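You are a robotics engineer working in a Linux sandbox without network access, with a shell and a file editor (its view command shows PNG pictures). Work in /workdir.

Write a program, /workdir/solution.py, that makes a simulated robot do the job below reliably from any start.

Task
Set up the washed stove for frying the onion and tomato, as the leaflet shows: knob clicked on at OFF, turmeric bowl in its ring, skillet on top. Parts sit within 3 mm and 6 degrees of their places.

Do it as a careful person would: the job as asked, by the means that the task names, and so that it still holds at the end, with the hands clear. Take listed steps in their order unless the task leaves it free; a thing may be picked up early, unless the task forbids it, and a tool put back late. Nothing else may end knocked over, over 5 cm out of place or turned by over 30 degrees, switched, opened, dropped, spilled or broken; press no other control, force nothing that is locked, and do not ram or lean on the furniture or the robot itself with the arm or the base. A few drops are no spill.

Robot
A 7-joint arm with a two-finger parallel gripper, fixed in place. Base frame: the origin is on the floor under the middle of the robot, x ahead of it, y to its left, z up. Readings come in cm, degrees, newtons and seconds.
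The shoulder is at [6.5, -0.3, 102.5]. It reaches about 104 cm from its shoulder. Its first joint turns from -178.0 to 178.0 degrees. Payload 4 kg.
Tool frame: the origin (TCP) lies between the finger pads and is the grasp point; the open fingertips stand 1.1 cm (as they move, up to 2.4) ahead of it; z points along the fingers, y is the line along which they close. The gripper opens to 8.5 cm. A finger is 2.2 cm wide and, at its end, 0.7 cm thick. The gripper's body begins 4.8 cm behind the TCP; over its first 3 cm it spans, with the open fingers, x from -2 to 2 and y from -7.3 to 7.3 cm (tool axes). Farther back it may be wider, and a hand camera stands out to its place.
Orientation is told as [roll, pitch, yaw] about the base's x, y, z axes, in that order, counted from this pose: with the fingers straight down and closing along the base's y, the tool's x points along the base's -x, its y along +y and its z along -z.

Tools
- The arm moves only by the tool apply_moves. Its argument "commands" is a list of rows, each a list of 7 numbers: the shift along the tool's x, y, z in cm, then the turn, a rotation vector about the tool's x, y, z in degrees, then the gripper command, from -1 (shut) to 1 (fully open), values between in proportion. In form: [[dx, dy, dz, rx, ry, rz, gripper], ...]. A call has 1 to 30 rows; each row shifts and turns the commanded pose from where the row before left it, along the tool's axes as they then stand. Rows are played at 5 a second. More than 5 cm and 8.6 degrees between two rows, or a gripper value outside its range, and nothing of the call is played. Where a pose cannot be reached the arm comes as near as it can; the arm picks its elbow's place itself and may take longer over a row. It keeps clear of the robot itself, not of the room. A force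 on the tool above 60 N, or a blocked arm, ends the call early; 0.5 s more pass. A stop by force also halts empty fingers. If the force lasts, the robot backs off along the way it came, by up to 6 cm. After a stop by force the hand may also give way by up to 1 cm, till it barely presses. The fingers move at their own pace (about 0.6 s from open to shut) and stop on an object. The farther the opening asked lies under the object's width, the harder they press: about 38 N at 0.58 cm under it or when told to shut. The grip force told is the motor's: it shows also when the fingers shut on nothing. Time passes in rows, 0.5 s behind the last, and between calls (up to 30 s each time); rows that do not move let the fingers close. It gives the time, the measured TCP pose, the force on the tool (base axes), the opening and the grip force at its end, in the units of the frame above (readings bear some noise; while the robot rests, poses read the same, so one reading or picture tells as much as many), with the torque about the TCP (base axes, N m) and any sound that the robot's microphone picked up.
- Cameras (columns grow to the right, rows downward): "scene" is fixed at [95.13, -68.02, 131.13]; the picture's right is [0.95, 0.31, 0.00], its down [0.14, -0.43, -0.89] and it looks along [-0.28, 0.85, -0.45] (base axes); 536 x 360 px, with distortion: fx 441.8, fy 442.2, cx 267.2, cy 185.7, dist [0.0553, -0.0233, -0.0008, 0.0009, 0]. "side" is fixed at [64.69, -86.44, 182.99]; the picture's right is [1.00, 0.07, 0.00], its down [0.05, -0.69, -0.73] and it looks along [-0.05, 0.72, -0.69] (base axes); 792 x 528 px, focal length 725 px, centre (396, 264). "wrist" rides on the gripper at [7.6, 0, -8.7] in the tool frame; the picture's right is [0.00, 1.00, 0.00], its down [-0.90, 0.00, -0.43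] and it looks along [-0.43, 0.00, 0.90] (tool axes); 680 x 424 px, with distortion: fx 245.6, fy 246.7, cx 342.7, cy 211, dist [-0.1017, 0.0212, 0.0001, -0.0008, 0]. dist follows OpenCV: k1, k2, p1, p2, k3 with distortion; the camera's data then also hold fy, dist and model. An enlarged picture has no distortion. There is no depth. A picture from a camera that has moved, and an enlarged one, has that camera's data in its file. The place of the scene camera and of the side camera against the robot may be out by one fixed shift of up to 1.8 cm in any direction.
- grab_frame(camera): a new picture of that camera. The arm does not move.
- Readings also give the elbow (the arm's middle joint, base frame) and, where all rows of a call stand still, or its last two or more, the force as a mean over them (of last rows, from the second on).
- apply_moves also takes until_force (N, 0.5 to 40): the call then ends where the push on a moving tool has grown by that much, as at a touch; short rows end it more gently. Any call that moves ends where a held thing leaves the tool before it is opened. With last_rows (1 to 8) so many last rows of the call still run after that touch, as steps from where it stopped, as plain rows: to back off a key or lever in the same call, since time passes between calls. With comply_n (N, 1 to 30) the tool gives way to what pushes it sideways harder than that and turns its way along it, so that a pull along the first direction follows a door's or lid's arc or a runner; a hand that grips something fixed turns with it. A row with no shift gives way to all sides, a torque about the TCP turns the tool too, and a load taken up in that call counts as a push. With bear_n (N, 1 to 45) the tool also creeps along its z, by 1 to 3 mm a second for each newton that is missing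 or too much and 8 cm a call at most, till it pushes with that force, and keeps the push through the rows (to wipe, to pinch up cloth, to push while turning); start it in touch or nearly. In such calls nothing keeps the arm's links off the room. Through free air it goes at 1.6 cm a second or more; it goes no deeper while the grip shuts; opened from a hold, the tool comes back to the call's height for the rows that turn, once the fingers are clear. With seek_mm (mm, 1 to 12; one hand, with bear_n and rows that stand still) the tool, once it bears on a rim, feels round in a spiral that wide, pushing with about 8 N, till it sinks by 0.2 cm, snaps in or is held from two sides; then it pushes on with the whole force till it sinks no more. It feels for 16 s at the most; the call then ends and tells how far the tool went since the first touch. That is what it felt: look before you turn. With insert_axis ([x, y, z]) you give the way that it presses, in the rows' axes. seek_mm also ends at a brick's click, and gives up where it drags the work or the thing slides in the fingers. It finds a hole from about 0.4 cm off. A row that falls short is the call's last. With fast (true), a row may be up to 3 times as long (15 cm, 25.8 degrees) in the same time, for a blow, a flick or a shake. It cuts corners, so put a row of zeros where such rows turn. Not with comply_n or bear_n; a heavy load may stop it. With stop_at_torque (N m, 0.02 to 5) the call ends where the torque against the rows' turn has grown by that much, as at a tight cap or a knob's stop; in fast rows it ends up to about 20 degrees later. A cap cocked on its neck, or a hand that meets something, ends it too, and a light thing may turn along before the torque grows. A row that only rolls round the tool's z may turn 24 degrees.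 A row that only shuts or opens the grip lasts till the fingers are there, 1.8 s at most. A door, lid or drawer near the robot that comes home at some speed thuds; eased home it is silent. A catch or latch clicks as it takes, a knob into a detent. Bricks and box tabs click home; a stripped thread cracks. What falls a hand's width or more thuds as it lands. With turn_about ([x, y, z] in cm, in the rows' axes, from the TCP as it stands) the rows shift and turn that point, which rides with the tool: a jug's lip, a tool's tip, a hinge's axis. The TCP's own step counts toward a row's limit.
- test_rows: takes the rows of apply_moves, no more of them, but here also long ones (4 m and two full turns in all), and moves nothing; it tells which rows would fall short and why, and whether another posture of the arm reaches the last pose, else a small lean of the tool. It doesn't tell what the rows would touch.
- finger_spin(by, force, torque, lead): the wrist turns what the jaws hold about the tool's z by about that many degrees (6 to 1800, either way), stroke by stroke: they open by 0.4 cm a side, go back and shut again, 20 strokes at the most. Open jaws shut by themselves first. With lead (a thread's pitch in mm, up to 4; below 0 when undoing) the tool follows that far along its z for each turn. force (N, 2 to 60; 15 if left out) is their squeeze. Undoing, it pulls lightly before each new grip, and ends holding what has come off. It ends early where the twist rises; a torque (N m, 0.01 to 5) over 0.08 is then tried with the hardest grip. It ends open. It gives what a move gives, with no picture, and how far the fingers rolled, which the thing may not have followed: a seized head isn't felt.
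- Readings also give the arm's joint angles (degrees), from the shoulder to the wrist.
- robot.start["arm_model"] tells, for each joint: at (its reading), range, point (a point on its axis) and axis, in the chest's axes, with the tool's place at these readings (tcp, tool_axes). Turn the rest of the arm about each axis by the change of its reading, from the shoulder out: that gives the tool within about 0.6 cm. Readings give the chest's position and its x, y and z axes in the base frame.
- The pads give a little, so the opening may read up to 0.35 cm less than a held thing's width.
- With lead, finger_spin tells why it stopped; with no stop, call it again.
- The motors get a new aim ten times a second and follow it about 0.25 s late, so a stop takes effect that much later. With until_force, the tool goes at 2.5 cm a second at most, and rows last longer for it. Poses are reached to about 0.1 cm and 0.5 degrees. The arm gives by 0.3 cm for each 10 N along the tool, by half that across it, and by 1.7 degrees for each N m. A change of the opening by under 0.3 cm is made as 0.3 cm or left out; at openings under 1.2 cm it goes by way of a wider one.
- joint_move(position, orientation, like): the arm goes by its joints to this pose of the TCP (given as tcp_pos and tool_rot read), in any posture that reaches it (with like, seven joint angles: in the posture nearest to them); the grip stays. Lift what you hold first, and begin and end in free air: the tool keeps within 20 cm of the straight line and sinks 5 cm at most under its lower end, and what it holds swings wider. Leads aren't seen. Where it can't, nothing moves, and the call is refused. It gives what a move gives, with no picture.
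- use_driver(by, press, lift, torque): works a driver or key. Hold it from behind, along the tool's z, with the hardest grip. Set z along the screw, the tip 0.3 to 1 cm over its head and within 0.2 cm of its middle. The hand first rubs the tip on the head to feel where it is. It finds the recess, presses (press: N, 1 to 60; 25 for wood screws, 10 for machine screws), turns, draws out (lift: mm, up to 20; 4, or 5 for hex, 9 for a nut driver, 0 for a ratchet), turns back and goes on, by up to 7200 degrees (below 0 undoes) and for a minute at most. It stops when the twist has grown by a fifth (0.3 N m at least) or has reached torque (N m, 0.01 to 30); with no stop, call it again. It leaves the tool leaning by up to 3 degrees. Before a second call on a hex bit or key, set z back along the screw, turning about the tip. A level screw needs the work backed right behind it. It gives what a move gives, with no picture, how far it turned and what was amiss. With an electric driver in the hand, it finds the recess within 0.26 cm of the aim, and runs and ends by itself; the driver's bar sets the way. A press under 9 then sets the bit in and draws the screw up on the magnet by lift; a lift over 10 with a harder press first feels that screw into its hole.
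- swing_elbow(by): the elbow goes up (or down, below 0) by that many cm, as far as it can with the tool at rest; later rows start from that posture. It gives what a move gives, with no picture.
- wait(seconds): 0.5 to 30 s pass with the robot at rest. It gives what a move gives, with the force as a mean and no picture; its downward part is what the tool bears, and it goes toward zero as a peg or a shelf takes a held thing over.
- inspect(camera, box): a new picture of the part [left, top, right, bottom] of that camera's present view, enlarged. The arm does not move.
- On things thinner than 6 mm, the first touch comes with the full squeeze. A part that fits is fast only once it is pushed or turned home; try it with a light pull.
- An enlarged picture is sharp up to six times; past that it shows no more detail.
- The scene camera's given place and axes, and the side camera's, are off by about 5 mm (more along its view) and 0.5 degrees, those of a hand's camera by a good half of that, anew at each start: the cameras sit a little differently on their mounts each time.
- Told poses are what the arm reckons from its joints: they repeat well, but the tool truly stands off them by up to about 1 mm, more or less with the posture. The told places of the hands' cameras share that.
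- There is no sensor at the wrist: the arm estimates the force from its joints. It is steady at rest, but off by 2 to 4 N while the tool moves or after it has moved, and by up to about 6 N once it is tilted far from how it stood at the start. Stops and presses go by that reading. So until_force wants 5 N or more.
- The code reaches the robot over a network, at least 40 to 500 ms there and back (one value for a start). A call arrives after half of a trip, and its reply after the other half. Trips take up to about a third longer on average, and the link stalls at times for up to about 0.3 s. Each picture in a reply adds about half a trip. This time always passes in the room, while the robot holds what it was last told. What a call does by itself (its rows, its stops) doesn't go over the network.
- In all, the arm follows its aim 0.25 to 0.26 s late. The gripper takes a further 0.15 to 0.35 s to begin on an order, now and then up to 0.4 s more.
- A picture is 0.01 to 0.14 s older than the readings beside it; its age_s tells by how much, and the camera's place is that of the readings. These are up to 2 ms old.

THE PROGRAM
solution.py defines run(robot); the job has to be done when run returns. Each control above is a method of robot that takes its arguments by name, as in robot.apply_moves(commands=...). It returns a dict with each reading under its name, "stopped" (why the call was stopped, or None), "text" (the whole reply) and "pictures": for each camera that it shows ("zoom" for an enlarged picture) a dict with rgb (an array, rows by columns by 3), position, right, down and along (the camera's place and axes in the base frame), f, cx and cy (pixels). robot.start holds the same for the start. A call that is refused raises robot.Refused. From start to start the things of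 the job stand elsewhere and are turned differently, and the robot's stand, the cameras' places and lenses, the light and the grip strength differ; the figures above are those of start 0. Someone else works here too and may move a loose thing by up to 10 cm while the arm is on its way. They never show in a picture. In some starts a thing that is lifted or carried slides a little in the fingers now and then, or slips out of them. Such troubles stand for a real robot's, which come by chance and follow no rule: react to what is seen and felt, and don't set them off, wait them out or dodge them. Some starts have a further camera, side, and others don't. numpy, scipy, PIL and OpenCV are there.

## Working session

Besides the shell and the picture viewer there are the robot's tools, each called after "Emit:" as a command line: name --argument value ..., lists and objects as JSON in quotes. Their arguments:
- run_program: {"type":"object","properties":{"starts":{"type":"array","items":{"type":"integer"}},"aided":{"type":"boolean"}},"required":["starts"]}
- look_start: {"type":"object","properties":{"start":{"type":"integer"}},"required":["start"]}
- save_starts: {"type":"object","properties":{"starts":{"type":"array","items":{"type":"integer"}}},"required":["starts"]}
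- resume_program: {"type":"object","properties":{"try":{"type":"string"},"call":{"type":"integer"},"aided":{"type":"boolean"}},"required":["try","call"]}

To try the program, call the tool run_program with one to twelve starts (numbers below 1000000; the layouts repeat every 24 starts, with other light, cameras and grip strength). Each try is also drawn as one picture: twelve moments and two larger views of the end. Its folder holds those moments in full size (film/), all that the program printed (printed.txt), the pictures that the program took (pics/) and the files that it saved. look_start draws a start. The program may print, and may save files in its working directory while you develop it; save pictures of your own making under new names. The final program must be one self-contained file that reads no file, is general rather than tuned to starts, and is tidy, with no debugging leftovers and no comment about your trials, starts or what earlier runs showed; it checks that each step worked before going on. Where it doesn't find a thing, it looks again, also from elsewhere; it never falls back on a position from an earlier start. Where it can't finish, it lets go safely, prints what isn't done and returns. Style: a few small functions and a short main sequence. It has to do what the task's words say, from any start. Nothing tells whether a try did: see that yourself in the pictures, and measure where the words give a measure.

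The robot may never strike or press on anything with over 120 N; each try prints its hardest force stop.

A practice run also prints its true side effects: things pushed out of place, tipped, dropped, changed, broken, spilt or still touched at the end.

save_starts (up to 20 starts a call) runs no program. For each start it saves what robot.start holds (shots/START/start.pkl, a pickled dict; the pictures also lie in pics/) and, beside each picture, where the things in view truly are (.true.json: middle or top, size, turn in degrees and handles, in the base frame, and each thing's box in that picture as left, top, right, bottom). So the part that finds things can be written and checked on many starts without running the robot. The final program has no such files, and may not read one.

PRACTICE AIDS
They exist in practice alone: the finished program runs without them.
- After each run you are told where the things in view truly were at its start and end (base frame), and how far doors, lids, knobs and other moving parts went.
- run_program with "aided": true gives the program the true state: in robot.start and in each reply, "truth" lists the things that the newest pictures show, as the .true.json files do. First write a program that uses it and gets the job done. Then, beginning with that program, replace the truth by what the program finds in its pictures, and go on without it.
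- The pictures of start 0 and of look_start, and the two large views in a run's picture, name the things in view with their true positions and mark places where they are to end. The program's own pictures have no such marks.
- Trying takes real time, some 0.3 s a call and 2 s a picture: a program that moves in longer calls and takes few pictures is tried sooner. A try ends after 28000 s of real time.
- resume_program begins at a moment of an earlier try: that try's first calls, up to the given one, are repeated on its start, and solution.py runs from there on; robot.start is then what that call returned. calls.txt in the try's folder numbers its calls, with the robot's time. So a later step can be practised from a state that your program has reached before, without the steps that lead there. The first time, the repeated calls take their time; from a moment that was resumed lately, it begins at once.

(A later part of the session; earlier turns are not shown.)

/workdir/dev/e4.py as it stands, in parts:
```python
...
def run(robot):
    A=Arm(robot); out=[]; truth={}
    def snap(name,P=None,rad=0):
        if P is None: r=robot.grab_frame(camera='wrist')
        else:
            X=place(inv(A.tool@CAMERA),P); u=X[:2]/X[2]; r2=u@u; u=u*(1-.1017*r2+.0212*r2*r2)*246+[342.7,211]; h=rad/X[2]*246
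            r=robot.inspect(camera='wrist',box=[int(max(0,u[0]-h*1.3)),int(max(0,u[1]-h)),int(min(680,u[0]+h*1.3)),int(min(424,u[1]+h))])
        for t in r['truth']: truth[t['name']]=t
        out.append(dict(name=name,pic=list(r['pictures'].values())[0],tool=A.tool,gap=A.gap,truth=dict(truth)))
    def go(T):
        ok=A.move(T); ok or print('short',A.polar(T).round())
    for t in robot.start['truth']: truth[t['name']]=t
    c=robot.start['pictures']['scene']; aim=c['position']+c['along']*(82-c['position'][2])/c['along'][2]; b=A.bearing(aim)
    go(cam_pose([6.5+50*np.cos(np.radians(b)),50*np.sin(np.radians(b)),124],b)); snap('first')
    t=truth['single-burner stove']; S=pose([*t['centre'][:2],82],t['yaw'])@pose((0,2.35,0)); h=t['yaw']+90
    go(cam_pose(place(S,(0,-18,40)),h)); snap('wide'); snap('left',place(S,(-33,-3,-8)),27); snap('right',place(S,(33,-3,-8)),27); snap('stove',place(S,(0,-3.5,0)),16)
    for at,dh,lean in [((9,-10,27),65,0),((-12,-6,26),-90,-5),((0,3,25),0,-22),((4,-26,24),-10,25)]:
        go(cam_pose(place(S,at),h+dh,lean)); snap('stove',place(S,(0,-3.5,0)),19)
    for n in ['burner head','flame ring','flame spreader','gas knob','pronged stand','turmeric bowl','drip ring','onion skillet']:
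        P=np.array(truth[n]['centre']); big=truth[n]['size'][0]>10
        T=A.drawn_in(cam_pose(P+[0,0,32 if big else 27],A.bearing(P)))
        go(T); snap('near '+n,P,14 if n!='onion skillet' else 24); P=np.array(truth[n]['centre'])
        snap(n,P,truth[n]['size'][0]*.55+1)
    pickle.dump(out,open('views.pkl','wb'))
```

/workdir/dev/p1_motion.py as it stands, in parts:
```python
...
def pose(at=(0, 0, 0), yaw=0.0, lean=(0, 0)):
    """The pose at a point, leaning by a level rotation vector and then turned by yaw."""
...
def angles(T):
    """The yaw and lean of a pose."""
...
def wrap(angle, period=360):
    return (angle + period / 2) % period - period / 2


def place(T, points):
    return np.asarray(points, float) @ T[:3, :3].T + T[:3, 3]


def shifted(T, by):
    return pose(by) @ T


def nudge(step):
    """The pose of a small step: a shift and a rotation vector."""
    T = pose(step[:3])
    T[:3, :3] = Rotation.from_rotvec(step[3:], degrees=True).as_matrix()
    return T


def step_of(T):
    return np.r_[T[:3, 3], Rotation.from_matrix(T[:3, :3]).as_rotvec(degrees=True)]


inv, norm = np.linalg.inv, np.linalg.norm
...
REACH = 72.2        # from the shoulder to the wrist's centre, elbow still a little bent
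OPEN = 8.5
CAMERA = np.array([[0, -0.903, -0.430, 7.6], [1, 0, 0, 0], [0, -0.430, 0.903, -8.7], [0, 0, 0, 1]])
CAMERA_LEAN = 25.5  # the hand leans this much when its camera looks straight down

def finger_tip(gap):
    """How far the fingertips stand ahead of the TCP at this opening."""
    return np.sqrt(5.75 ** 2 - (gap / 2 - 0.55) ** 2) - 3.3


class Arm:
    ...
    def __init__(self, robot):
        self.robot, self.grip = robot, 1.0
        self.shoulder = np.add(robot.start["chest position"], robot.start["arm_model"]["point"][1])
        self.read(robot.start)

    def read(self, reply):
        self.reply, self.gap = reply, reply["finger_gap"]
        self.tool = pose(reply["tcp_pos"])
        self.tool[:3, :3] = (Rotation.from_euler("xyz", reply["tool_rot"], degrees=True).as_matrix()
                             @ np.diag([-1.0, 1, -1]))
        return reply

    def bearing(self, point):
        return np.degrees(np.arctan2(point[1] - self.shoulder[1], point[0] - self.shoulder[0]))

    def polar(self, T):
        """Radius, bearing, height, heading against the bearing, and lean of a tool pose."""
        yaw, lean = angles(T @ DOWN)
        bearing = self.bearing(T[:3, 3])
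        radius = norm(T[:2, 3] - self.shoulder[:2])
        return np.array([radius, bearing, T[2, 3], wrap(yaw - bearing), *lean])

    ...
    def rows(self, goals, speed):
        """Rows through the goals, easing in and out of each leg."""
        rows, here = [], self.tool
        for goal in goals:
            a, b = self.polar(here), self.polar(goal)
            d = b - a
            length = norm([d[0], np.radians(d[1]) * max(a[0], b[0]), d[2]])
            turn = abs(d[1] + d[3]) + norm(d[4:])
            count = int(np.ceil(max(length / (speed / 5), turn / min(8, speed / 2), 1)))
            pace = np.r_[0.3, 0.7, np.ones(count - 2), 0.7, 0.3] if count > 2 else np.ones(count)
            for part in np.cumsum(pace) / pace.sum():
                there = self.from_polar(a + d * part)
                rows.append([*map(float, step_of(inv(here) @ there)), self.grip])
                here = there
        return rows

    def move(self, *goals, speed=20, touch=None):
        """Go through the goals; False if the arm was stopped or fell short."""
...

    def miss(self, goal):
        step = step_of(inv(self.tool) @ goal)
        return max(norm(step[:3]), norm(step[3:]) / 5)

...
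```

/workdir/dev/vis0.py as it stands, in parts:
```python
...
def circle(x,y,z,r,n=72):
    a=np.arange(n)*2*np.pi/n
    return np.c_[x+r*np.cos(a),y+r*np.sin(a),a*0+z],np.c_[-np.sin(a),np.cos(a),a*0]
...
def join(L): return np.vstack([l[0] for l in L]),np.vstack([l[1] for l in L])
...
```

```bash
cd /workdir/dev && python3 - <<'E'
s=open('p1_motion.py').read()
s=s.replace("""        rows, here = [], self.tool
        for goal in goals:
            a, b = self.polar(here), self.polar(goal)
            d = b - a
""","""        rows, here, a = [], self.tool, self.polar(self.tool)
        last_joint = self.reply["joint angles"][6]
        a[3] = last_joint + wrap(a[3] - last_joint)
        for goal in goals:
            b = self.polar(goal)
            d = b - a
""").replace("""                here = there
        return rows""","""                here = there
            a = b
        return rows""")
s=s.replace("""    def miss(self""","""    def unfold(self, goal):
        \"\"\"Go through free air to the goal, ending with the elbow up and the wrist untwisted.\"\"\"
        yaw, lean = angles(goal @ inv(np.diag([-1.0, 1, -1, 1])))
        turn = Rotation.from_matrix(pose(yaw=yaw, lean=lean)[:3, :3]).as_euler("xyz", degrees=True)
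        try:
            self.read(self.robot.joint_move(position=goal[:3, 3].tolist(), orientation=turn.tolist(),
                                            like=[float(self.bearing(goal[:3, 3])), 10, 0, 95, 0, 50, 0]))
        except self.robot.Refused:
            pass
        return self.miss(goal) < 1.0 or self.move(goal)

    def miss(self""")
s=s.replace("""        yaw, lean = angles(goal @ inv(np.diag([-1.0, 1, -1, 1])))
        turn = Rotation.from_matrix(pose(yaw=yaw, lean=lean)[:3, :3]).as_euler("xyz", degrees=True)
""","""        turn = Rotation.from_matrix(goal[:3, :3] @ TOLD_ZERO).as_euler("xyz", degrees=True)
""").replace("""(Rotation.from_euler("xyz", reply["tool_rot"], degrees=True).as_matrix()
                             @ np.diag([-1.0, 1, -1]))""","""Rotation.from_euler("xyz", reply["tool_rot"], degrees=True).as_matrix() @ TOLD_ZERO""")
s=s.replace("OPEN = 8.5\n","OPEN = 8.5\nTOLD_ZERO = np.diag([-1.0, 1, -1])      # the tool's axes when tool_rot reads zero\n")
open('p1_motion.py','w').write(s)
E
cat > p3_vision.py <<'E'


# ---------------------------------------------------------------- pictures

GRID = 0.125        # cell of a plan view


def hand_boxes(gap):
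    """Corners of convex pieces that enclose the hand, in the tool frame."""
    tip, half = finger_tip(gap), gap / 2
    pieces = [[(1.15, half, tip), (1.15, half + 0.75, tip), (1.15, half + 1.5, tip - 2.5),
               (1.15, half, tip - 4), (1.15, half + 1.5, tip - 4)],
              [(1.4, half + 0.2, tip - 3.6), (1.4, half + 2, tip - 3.6), (2, half + 3.1, tip - 5.6),
               (2, half - 0.6, tip - 5.2), (2, 0.6, -7.8), (2, 5.6 + 0.2 * gap, -7.8)],
              [(2, 0, -4.8), (2, 3.2, -4.8), (3.8, 0, -7.8), (3, 3.8, -7.8)]]
    return [np.array([(sx * x, side * y, z) for x, y, z in piece for sx in (1, -1)])
            for piece in pieces for side in (1, -1)]


class View:
    """A picture of the hand camera; mount is how the camera sits off its told place."""

    def __init__(self, picture, tool, gap, mount):
        self.lens, self.rgb, self.tool = picture, picture["rgb"].astype(np.float32), tool
        self.told = pose(picture["position"])
        axes = np.column_stack([picture["right"], picture["down"], picture["along"]])
        self.told[:3, :3] = Rotation.from_matrix(axes).as_matrix()
        self.camera = self.told @ mount
        self.tone = cv2.GaussianBlur(16 * np.sqrt(self.rgb + 4), (0, 0), 1.0)
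        self.free = np.ones(self.rgb.shape[:2], np.float32)
        for box in hand_boxes(gap):
            ribs = np.vstack([(box[:, None] * k + box * (1 - k)).reshape(-1, 3) for k in (0.25, 0.5)])
            outline = np.clip(self.project(place(tool, ribs)), -5000, 5000).astype(np.int32)
            cv2.fillConvexPoly(self.free, cv2.convexHull(outline), 0)
        margin = 2 * int(picture["f"] / 120) + 1
        self.free = cv2.erode(self.free, np.ones((margin, margin)), borderValue=0)

    def project(self, points, camera=None):
        local = place(inv(self.camera if camera is None else camera), points)
        x, y = (np.clip(local[..., i] / np.maximum(local[..., 2], 0.1), -3, 3) for i in (0, 1))
        if "dist" in self.lens:
            (k1, k2, p1, p2, _), r2 = self.lens["dist"], x * x + y * y
            k = 1 + k1 * r2 + k2 * r2 * r2
            x, y = (x * k + 2 * p1 * x * y + p2 * (r2 + 2 * x * x),
                    y * k + 2 * p2 * x * y + p1 * (r2 + 2 * y * y))
        f = self.lens["f"]
        return np.stack([x * f + self.lens["cx"], y * self.lens.get("fy", f) + self.lens["cy"]], -1)

    def scale(self, point):
        """Pixels per cm at a point."""
        return self.lens["f"] / max(place(inv(self.camera), point)[2], 1)

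    def plan(self, centre, half, height):
        """The colours on a level plane round centre, and where it is in sight."""
        x, y = np.meshgrid(*[np.arange(-half, half, GRID)] * 2)
        pixels = self.project(np.stack([x + centre[0], y + centre[1], 0 * x + height], -1))
        blur = max(0.5, 0.45 * GRID * self.scale([*centre[:2], height]))
        return sample(cv2.GaussianBlur(self.rgb, (0, 0), blur), pixels), sample(self.free, pixels)

    def edges(self, shape, T, window):
        """Look across the shape's edges, up to window to either side, for the picture's edges.

        Gives the indices of the edge points in sight, the pixels found for them, the
        directions looked in, and whether an edge running the right way was found.
        """
        points, tangents = place(T, shape.points), shape.tangents @ T[:3, :3].T
        pixels = self.project(points)
        seen = np.flatnonzero((sample(self.free, pixels[None])[0] > 0.5)
                              & shape.in_sight(place(inv(T), self.camera[:3, 3])))
        if not len(seen):
            return seen, np.zeros((0, 2)), np.zeros((0, 2)), np.zeros(0, bool)
        pixels = pixels[seen]
        along = self.project(points[seen] + 0.01 * tangents[seen]) - pixels
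        along /= norm(along, axis=1, keepdims=True) + 1e-9
        across = along[:, ::-1] * (1, -1)
        reach = max(1.5, window * self.scale(T[:3, 3]))
        offsets = np.arange(-np.ceil(reach) - 1, np.ceil(reach) + 1.1, 0.5)
        line = pixels[:, None] + across[:, None] * offsets[:, None]
        strips = np.array([sample(self.tone, line + k * along[:, None]) for k in (-2, 0, 2)])
        rise = norm(strips.mean(0)[:, 2:] - strips.mean(0)[:, :-2], axis=2)
        drift = norm(strips[2] - strips[0], axis=2)[:, 1:-1] / 4
        before, here, after, offsets = rise[:, :-2], rise[:, 1:-1], rise[:, 2:], offsets[2:-2]
        peaks = (here >= before) & (here > after) & (here > 1.2 + 2 * drift[:, 1:-1])
        best = np.argmax(peaks * np.sqrt(here) * np.exp(-(offsets / reach) ** 2), axis=1)
        a, b, c, found = (m[np.arange(len(best)), best] for m in (before, here, after, peaks))
        offset = offsets[best] + np.clip(0.25 * (a - c) / np.minimum(a - 2 * b + c, -1e-6), -0.25, 0.25)
        return seen, pixels + across * offset[:, None], across, found & (abs(offset) <= reach)


def sample(image, pixels):
    pixels = pixels.astype(np.float32)
    return cv2.remap(image, pixels[..., 0], pixels[..., 1], cv2.INTER_LINEAR)


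def misfit(view, shape, T, match, camera=None):
    """How far, in cm, the shape's edges lie from the picture's edges matched with them."""
    seen, pixels, across, found = match
    gaps = ((view.project(place(T, shape.points[seen]), camera) - pixels) * across).sum(1)
    return gaps[found] / view.scale(T[:3, 3])


def solve(errors, slack, start, window):
    """The values, within about slack of zero, that make the errors least; outliers count little."""
    def weighed(x):
        e = errors(x * slack) / (0.3 * window)
        return np.r_[np.sign(e) * np.sqrt(np.log1p(e * e)) * 0.5, x]
    return slack * least_squares(weighed, start / slack, method="lm", max_nfev=12 * (len(slack) + 1)).x


def fit(view, shape, T, slack, windows=(0.4, 0.25, 0.15, 0.1, 0.06, 0.06)):
    """Refine a shape's pose; slack says how freely it shifts and turns in its own axes.

    Gives the pose and the share of its edges in sight that the picture bears out.
    """
    slack, step = np.maximum(slack, 1e-4) * (1, 1, 1, 1, 1, bool(shape.period) + 1e-4), np.zeros(6)
    for window in windows:
        match = view.edges(shape, T @ nudge(step), window)
        step = solve(lambda s: misfit(view, shape, T @ nudge(s), match), slack, step, window)
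    T = T @ nudge(step)
    return T, agreement(view, shape, T)


def agreement(view, shape, T, window=0.06):
    found = view.edges(shape, T, window)[3]
    return found.sum() / max(len(found), 0.25 * len(shape.points))


def best_yaw(view, shape, T):
    """The pose, turned about its own axis to where the picture agrees with it best."""
    turns = [T @ pose(yaw=a) for a in np.arange(0, shape.period, 3)] or [T]
    return max(turns, key=lambda turned: agreement(view, shape, turned, 0.25))


def calibrate(views, stove):
    """The camera's mount and the stove's pose that fit all views of the stove."""
    slack = np.r_[[0.25] * 6, 1, 1, 1, 0.02, 0.02, 2, [0.01] * 3 * len(views)]

    def camera(i, x):
        return shifted(views[i].told @ nudge(x[:6]), x[12 + 3 * i:15 + 3 * i])

    x = np.zeros(len(slack))
    own = [fit(view, STOVE, stove, (1, 1, 0.5, 0.4, 0.4, 1), (0.7, 0.5, 0.3, 0.2, 0.1))[0] for view in views]
    matches = [view.edges(STOVE, T, 0.08) for view, T in zip(views, own)]
    for window in (0.4, 0.1):
        x = solve(lambda x: np.concatenate([misfit(view, STOVE, stove @ nudge(x[6:12]), matches[i], camera(i, x))
                                            for i, view in enumerate(views)]), slack, x, window)
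    return nudge(x[:6]), stove @ nudge(x[6:12])
E
cat > p2_shapes.py <<'E'


# ---------------------------------------------------------------- shapes

def box_lines(x0, x1, y0, y1, z):
    corners = [(x0, y0, z), (x1, y0, z), (x1, y1, z), (x0, y1, z)]
    return list(zip(corners, corners[1:] + corners[:1]))


@dataclass(eq=False)
class Shape:
    """A thing's edges, about an upright axis through the middle of its foot."""
    name: str
    section: list                   # outline (radius, height) of its round body
    rings: list                     # its round edges: (radius, height[, x, y])
    lines: list = field(default_factory=list)
    period: float = 0               # it looks the same after this turn; 0 if it is round

    def __post_init__(self):
        points, tangents = [], []
        for r, z, *centre in self.rings:
            a = np.linspace(0, 2 * np.pi, int(np.clip(20 * r, 16, 100)), endpoint=False)
            x, y = centre or (0, 0)
            points.append(np.c_[x + r * np.cos(a), y + r * np.sin(a), z + 0 * a])
            tangents.append(np.c_[-np.sin(a), np.cos(a), 0 * a])
        for a, b in np.array(self.lines, float):
            count = int(np.clip(4 * norm(b - a), 3, 30))
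            points.append(a + (b - a) * np.linspace(0.1, 0.9, count)[:, None])
            tangents.append(np.tile((b - a) / norm(b - a), (count, 1)))
        self.points, self.tangents = np.vstack(points), np.vstack(tangents)
        self.radius, self.height = np.max(self.section, axis=0)
        self.solid = np.zeros((300, 600), np.float32)
        cv2.fillPoly(self.solid, [np.round(np.multiply(self.section, 50)).astype(np.int32)], 1)
        self.solid = cv2.erode(self.solid, np.ones((3, 3)))

    def in_sight(self, eye):
        """Which edge points the round body itself does not hide from an eye."""
        rays = eye - self.points
        rays /= norm(rays, axis=1, keepdims=True)
        way = self.points[:, None] + rays[:, None] * np.geomspace(0.12, 5, 24)[:, None]
        return sample(self.solid, 50 * np.stack([norm(way[..., :2], axis=2), way[..., 2]], -1)).max(1) < 0.5


SPINDLE, BOWL_RING = (8.2, -14.3), (-8.2, -14.0)
STOVE = Shape(
    "stove", [(1.3, 0), (3.4, 0), (3.4, 0.55), (3.1, 0.85), (1.55, 0.85), (1.3, 0.55)],
    [(7.6, 0), (8.2, 0), (3.1, 0.85), (3.4, 0.55), (1.55, 0.85), (1.3, 0.55),
     (2.6, 0, *BOWL_RING), (3.1, 0, *BOWL_RING), (2.2, 0, *SPINDLE)],
    box_lines(-13, 13, -18.5, 11.5, -0.2) + box_lines(6.9, 9.5, -11.75, -10.65, 0)
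    + box_lines(6.9, 9.5, -17.95, -16.85, 0) + box_lines(3.1, 5.7, -14.85, -13.75, 0), 360)
E
cat > off.py <<'E'
import pickle,glob,sys,time
exec(''.join(open('/workdir/dev/'+f).read() for f in ('p1_motion.py','p2_shapes.py','p3_vision.py')))
def load(s): return pickle.load(open(glob.glob(f'/workdir/runs/0*_start{s}/views.pkl')[-1],'rb'))
GOOD=[2,12,14,18,23,6,25,37,46]
def mk(v,mount=np.eye(4)): return View(v['pic'],v['tool'],v['gap'],mount)
def true_stove(v):
    t=v['truth']['single-burner stove']; return pose([*t['centre'][:2],82],t['yaw'])@pose((0,2.4,0))
def overlay(view,items,size=None):
    im=np.clip(255*(view.rgb/255)**.8,0,255).astype(np.uint8)[:,:,::-1].copy(); im[view.free<.5,0]|=32
    for shape,T in items:
        seen,px,ac,f=view.edges(shape,T,.06); uv=view.project(place(T,shape.points[seen]))
        for u,k in zip(uv,f): cv2.circle(im,tuple(np.clip(u*16,-1e6,1e6).astype(int)),14,(0,255,0) if k else (0,0,255),-1,cv2.LINE_AA,4)
    return cv2.resize(im,size or (680,424),interpolation=cv2.INTER_AREA)
def sheet(ims,cols,out='/workdir/view/a.png'):
    while len(ims)%cols: ims.append(ims[0]*0)
    cv2.imwrite(out,np.vstack([np.hstack(ims[i:i+cols]) for i in range(0,len(ims),cols)]))
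np.set_printoptions(suppress=True,linewidth=170,precision=2)
E
cat > t1.py <<'E'
from off import *
C={}
for s in GOOD:
    V=load(s); W=[mk(v) for v in V if v['name']=='stove']; S=true_stove(V[1]); t=time.time()
    m,T=calibrate(W,S); C[s]=(m,T)
    W=[mk(v,m) for v in V if v['name']=='stove']
    print(s,step_of(m),step_of(inv(S)@T)[[0,1,2,5]],np.array([agreement(w,STOVE,T) for w in W]),round(time.time()-t,1))
pickle.dump(C,open('cal.pkl','wb'))
sheet([overlay(w,[(STOVE,T)]) for w in W[:4]],2)
E
python3 t1.py
```

```text
2 [ 0.26  0.03  0.19  0.07  0.08 -0.15] [ 0.08 -0.08  0.01 -0.38] [0.83 0.85 0.8  0.8  0.81] 0.8
12 [-0.    0.13 -0.56  0.11  0.1  -0.47] [ 0.08  0.06  0.05 -0.23] [0.9  0.85 0.77 0.83 0.87] 0.8
14 [ 0.14  0.09  0.1  -0.09 -0.31  0.31] [ 0.13  0.24 -0.09 -0.45] [0.93 0.84 0.81 0.87 0.9 ] 0.9
18 [ 0.12  0.06 -0.84 -0.15  0.17 -0.38] [-0.24  0.05  0.02 -0.16] [0.91 0.88 0.85 0.84 0.88] 0.8
23 [ 0.15  0.08 -1.17  0.2  -0.1   0.18] [-0.01  0.01 -0.07 -0.07] [0.89 0.88 0.83 0.85 0.88] 1.1
6 [ 0.27  0.18 -0.23  0.32  0.01 -0.02] [-0.03 -0.12 -0.04 -0.04] [0.92 0.88 0.78 0.81 0.9 ] 0.9
25 [ 0.35  0.14 -0.03  0.11 -0.03 -0.19] [-0.15  0.11  0.01  0.38] [0.92 0.91 0.87 0.84 0.91] 0.9
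37 [ 0.46  0.08 -0.12 -0.12  0.07 -0.3 ] [-0.12 -0.05 -0.01 -0.29] [0.84 0.85 0.78 0.78 0.81] 0.9
46 [ 0.05  0.16 -0.8  -0.09  0.02 -0.05] [-0.01  0.18  0.    0.07] [0.93 0.9  0.87 0.85 0.9 ] 0.9
```

View /workdir/view/a.png

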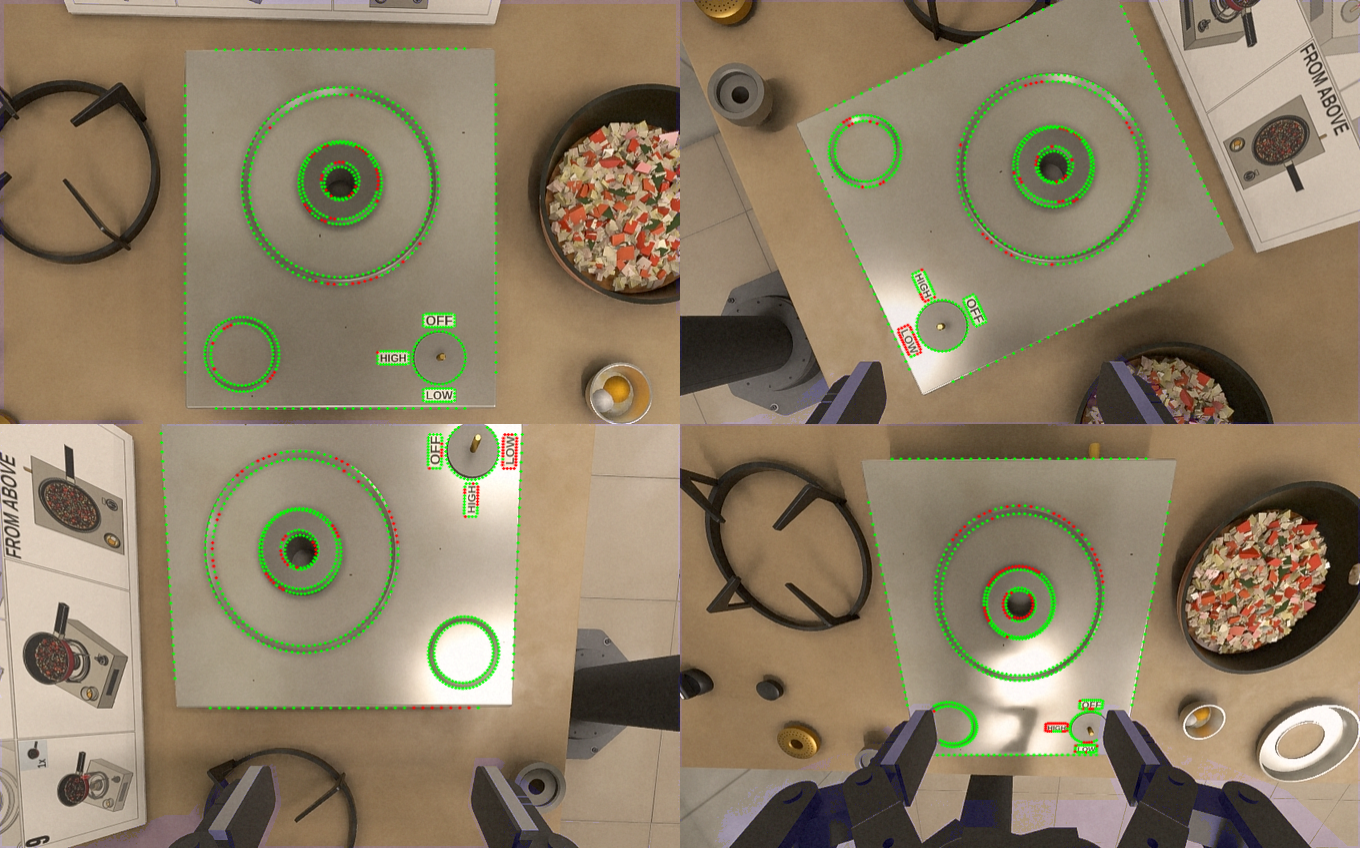

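```bash
cd /workdir/dev && cat > t2.py <<'E'
from off import *
C=pickle.load(open('cal.pkl','rb')); ims=[]
for s in GOOD:
    V=load(s); m,T=C[s]
    a=[fit(mk(V[i],m),STOVE,T,(1,1,1e-3,0,0,1),(.3,.2,.1,.1))[0] for i in (1,4)]
    print(s,step_of(inv(a[1])@a[0])[:2]*245.6/40,V[4]['pic']['f'],end=' | ')
    w=mk(V[1],m); y,z=np.meshgrid(np.arange(-6,6,.02),np.arange(2,-2.5,-.02))
    im=sample(w.rgb,w.project(place(w.tool,np.stack([0*y+1.1,y,z],-1))))
    im=np.clip(255*(im/160)**.7,0,255).astype(np.uint8)[:,:,::-1].copy()
    for yy in(-4.25,4.25): cv2.line(im,(int((yy+6)*50),0),(int((yy+6)*50),300),(0,0,255))
    cv2.line(im,(0,45),(600,45),(0,0,255)); ims.append(np.hstack([im[:,20:150],im[:,450:580]]))
sheet(ims,5)
E
python3 t2.py
```

```text
2 [-0.25  0.51] 487.5 | 12 [-0.42  0.3 ] 490.5 | 14 [-0.37  0.42] 491.4 | 18 [-0.33  0.27] 488.3 | 23 [-0.23  0.18] 488.2 | 6 [-0.35  0.25] 488.2 | 25 [-0.34  0.34] 485.5 | 37 [-0.32  0.49] 487.8 | 46 [-0.32  0.33] 490.8 | 
```

View /workdir/view/a.png

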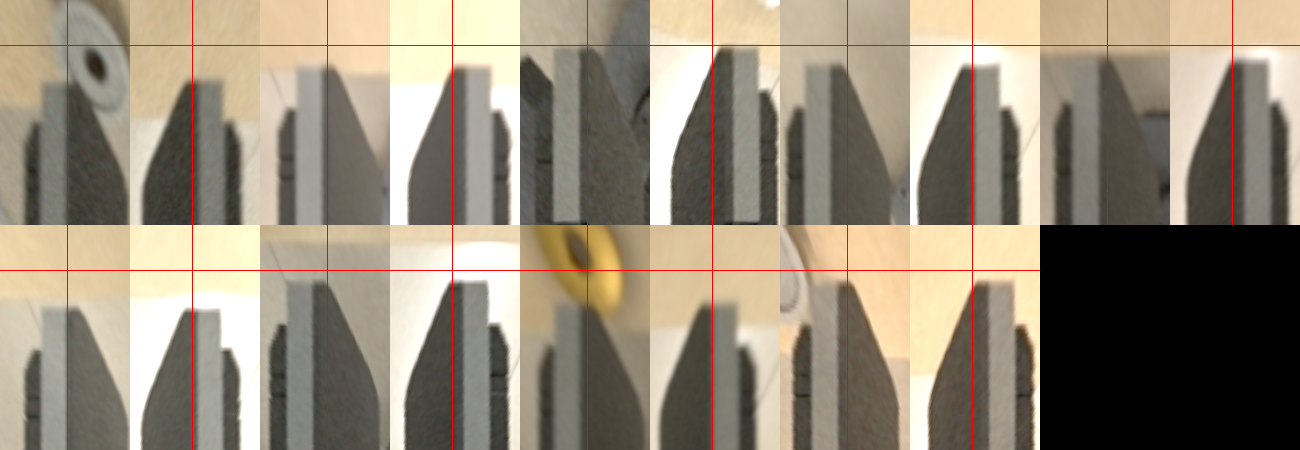

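```bash
cd /workdir/dev && cat > t3.py <<'E'
from off import *
C=pickle.load(open('cal.pkl','rb'))
for s in GOOD:
    V=load(s); m,T=C[s]; W=[mk(v,m) for v in V if v['name']=='stove']; w=W[0]
    print(s,'told',step_of(inv(CAMERA)@inv(w.tool)@w.told),'cal',step_of(inv(CAMERA)@inv(w.tool)@w.camera),'pos',(inv(w.tool)@w.camera)[:3,3],V[1]['pic']['f'],V[1]['pic']['cx'],V[1]['pic']['cy'],V[1]['gap'])
    print('     ',*[step_of(inv(T)@fit(w,STOVE,T,(1,1,1,.001,.001,1),(.2,.1,.1))[0])[[0,1,2,5]] for w in W])
E
python3 t3.py
```

```text
2 told [-0.04  0.11  0.   -0.06  0.09  0.03] cal [ 0.22  0.15  0.19  0.01  0.17 -0.11] pos [ 7.38  0.22 -8.59] 245.6 342.7 211.0 8.53
      [ 0.01 -0.01 -0.02 -0.12] [-0.    0.02  0.    0.01] [ 0.02  0.01 -0.03  0.24] [ 0.   -0.01 -0.01  0.  ] [-0.01 -0.02  0.02  0.02]
12 told [ 0.06 -0.16  0.02 -0.02 -0.02  0.04] cal [ 0.06 -0.03 -0.53  0.09  0.09 -0.43] pos [ 7.86  0.06 -9.17] 245.6 342.7 211.0 8.51
      [-0.    0.01 -0.1  -0.11] [-0.01  0.01  0.03  0.03] [ 0.02 -0.01 -0.01  0.08] [-0.02 -0.01 -0.   -0.04] [ 0.02  0.01 -0.03 -0.01]
14 told [ 0.05 -0.25  0.03 -0.09  0.08  0.04] cal [ 0.19 -0.16  0.13 -0.17 -0.22  0.35] pos [ 7.69  0.19 -8.52] 245.6 342.7 211.0 8.51
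      [-0.    0.04 -0.08 -0.07] [-0.03  0.03 -0.05  0.02] [-0.02  0.01  0.11  0.04] [-0.02 -0.01  0.02 -0.02] [ 0.04 -0.03 -0.01 -0.04]
18 told [-0.19 -0.08  0.02 -0.01  0.02 -0.02] cal [-0.08 -0.02 -0.82 -0.16  0.19 -0.39] pos [ 7.97 -0.08 -9.43] 245.6 342.7 211.0 8.52
      [-0.01  0.02 -0.07 -0.08] [ 0.01  0.01  0.02 -0.  ] [ 0.01  0.   -0.01  0.03] [ 0.01 -0.01  0.    0.02] [-0.02 -0.03  0.01  0.12]
23 told [-0.05 -0.15  0.33 -0.06  0.03  0.02] cal [ 0.09 -0.07 -0.84  0.13 -0.07  0.19] pos [ 8.02  0.09 -9.43] 245.6 342.7 211.0 8.53
      [ 0.02  0.03 -0.06 -0.1 ] [-0.01  0.02 -0.02 -0.02] [0.   0.   0.05 0.09] [ 0.   -0.02  0.01 -0.02] [-0.04  0.02 -0.05  0.07]
6 told [-0.02  0.1  -0.   -0.16  0.02  0.1 ] cal [ 0.25  0.28 -0.23  0.16  0.03  0.08] pos [ 7.45  0.25 -9.03] 245.6 342.7 211.0 8.52
      [ 0.    0.01 -0.07 -0.1 ] [-0.01  0.02  0.02  0.02] [ 0.03  0.01 -0.    0.08] [-0.01 -0.02  0.   -0.08] [-0.   -0.01 -0.02  0.07]
25 told [-0.12 -0.18 -0.04 -0.03 -0.07  0.11] cal [ 0.24 -0.03 -0.07  0.07 -0.1  -0.08] pos [ 7.66  0.24 -8.75] 245.6 342.7 211.0 8.53
      [-0.01  0.02 -0.08 -0.1 ] [ 0.01  0.    0.04 -0.02] [ 0.02  0.01 -0.03  0.  ] [-0.01  0.    0.01 -0.  ] [ 0.01 -0.03 -0.    0.14]
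37 told [-0.17  0.07  0.    0.01  0.08 -0.01] cal [ 0.3   0.15 -0.12 -0.1   0.15 -0.31] pos [ 7.52  0.3  -8.87] 245.6 342.7 211.0 8.53
      [-0.    0.02 -0.04 -0.08] [0.01 0.02 0.02 0.01] [ 0.04 -0.01 -0.04  0.17] [ 0.   -0.02  0.01  0.05] [-0.04 -0.   -0.01  0.01]
46 told [ 0.03 -0.16 -0.05  0.07 -0.05  0.03] cal [ 0.07 -0.01 -0.85 -0.01 -0.04 -0.02] pos [ 7.97  0.07 -9.46] 245.6 342.7 211.0 8.52
      [-0.01  0.02 -0.06 -0.12] [ 0.01  0.02  0.04 -0.04] [ 0.03  0.01 -0.03  0.06] [ 0.   -0.02 -0.   -0.01] [-0.02 -0.04 -0.    0.18]
```

```bash
cd /workdir/dev && python3 - <<'E'
s=open('p3_vision.py').read()
s=s.replace("""np.stack([x * f + self.lens["cx"], y * self.lens.get("fy", f) + self.lens["cy"]], -1)""","""np.stack([x * f + self.lens["cx"], y * self.lens.get("fy", f) + self.lens["cy"]], -1) - 0.5""")
s=s.replace("for box in hand_boxes(gap):","for box in hand_boxes(gap) if gap is not None else ():")
s=s.replace('''"""A picture of the hand camera; mount is how the camera sits off its told place."""''','''"""A picture of the hand camera; mount is how the camera sits off its told place.

    The hand is masked out, unless gap is None.
    """''')
open('p3_vision.py','w').write(s)
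E
cat > t4.py <<'E'
from off import *
def fshape(a,b,c,d):
    L=[]
    for s in(1,-1): L+=[((1.1,s*a,c),(1.1,s*a,d)),((1.1,s*b,c),(1.1,s*b,d))]*2+[((1.1,s*a,c),(1.1,s*b,c)),((1.1,s*a,d),(1.1,s*b,d))]*4
    return Shape('f',[(0,0),(.01,0),(0,.01)],[],L,360)
C={}
for s in GOOD:
    V=load(s); C[s]=calibrate([mk(v) for v in V if v['name']=='stove'],true_stove(V[1]))
pickle.dump(C,open('cal.pkl','wb'))
g=np.array([4.385,4.88,.58,-2.85]); ims=[]
for it in range(3):
    F=fshape(*g); obs=[]
    for s in GOOD:
        V=load(s); v=V[7]; w=View(v['pic'],v['tool'],None,C[s][0])
        best=max(((agreement(w,F,w.tool@pose((dx,dy,dz)),.08),dx,dy,dz) for dx in np.arange(-.3,.31,.1) for dy in(-.1,0,.1) for dz in (-.15,0,.15)))
        T,q=fit(w,F,w.tool@pose(best[1:]),(.5,.5,.5,0,0,0),(.12,.1,.06,.06)); d=step_of(inv(w.tool)@T)[:3]
        obs.append((w,T,w.edges(F,T,.08),d))
        if it==2: print(s,d,round(q,2),step_of(inv(true_stove(V[1]))@C[s][1])[:3]); ims.append(overlay(w,[(F,T)])[200:400,130:550])
    def res(x):
        F=fshape(*x[:4]); D=x[4:].reshape(-1,3)
        return np.concatenate([misfit(w,F,w.tool@pose(D[i]),m) for i,(w,T,m,d) in enumerate(obs)]+[D.mean(0)*10])
    r=least_squares(res,np.r_[g,np.ravel([o[3] for o in obs])],loss='soft_l1',f_scale=.02); g=r.x[:4]; print(g,np.median(abs(r.fun)))
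sheet(ims,3)
E
python3 t4.py
```

```text
Traceback (most recent call last):
  File "/workdir/dev/t4.py", line 22, in <module>
    r=least_squares(res,np.r_[g,np.ravel([o[3] for o in obs])],loss='soft_l1',f_scale=.02); g=r.x[:4]; print(g,np.median(abs(r.fun)))
  File "/workdir/dev/t4.py", line 21, in res
    return np.concatenate([misfit(w,F,w.tool@pose(D[i]),m) for i,(w,T,m,d) in enumerate(obs)]+[D.mean(0)*10])
                           ~~~~~~^^^^^^^^^^^^^^^^^^^^^^^^^
  File "<string>", line 326, in misfit
IndexError: index 144 is out of bounds for axis 0 with size 144
```

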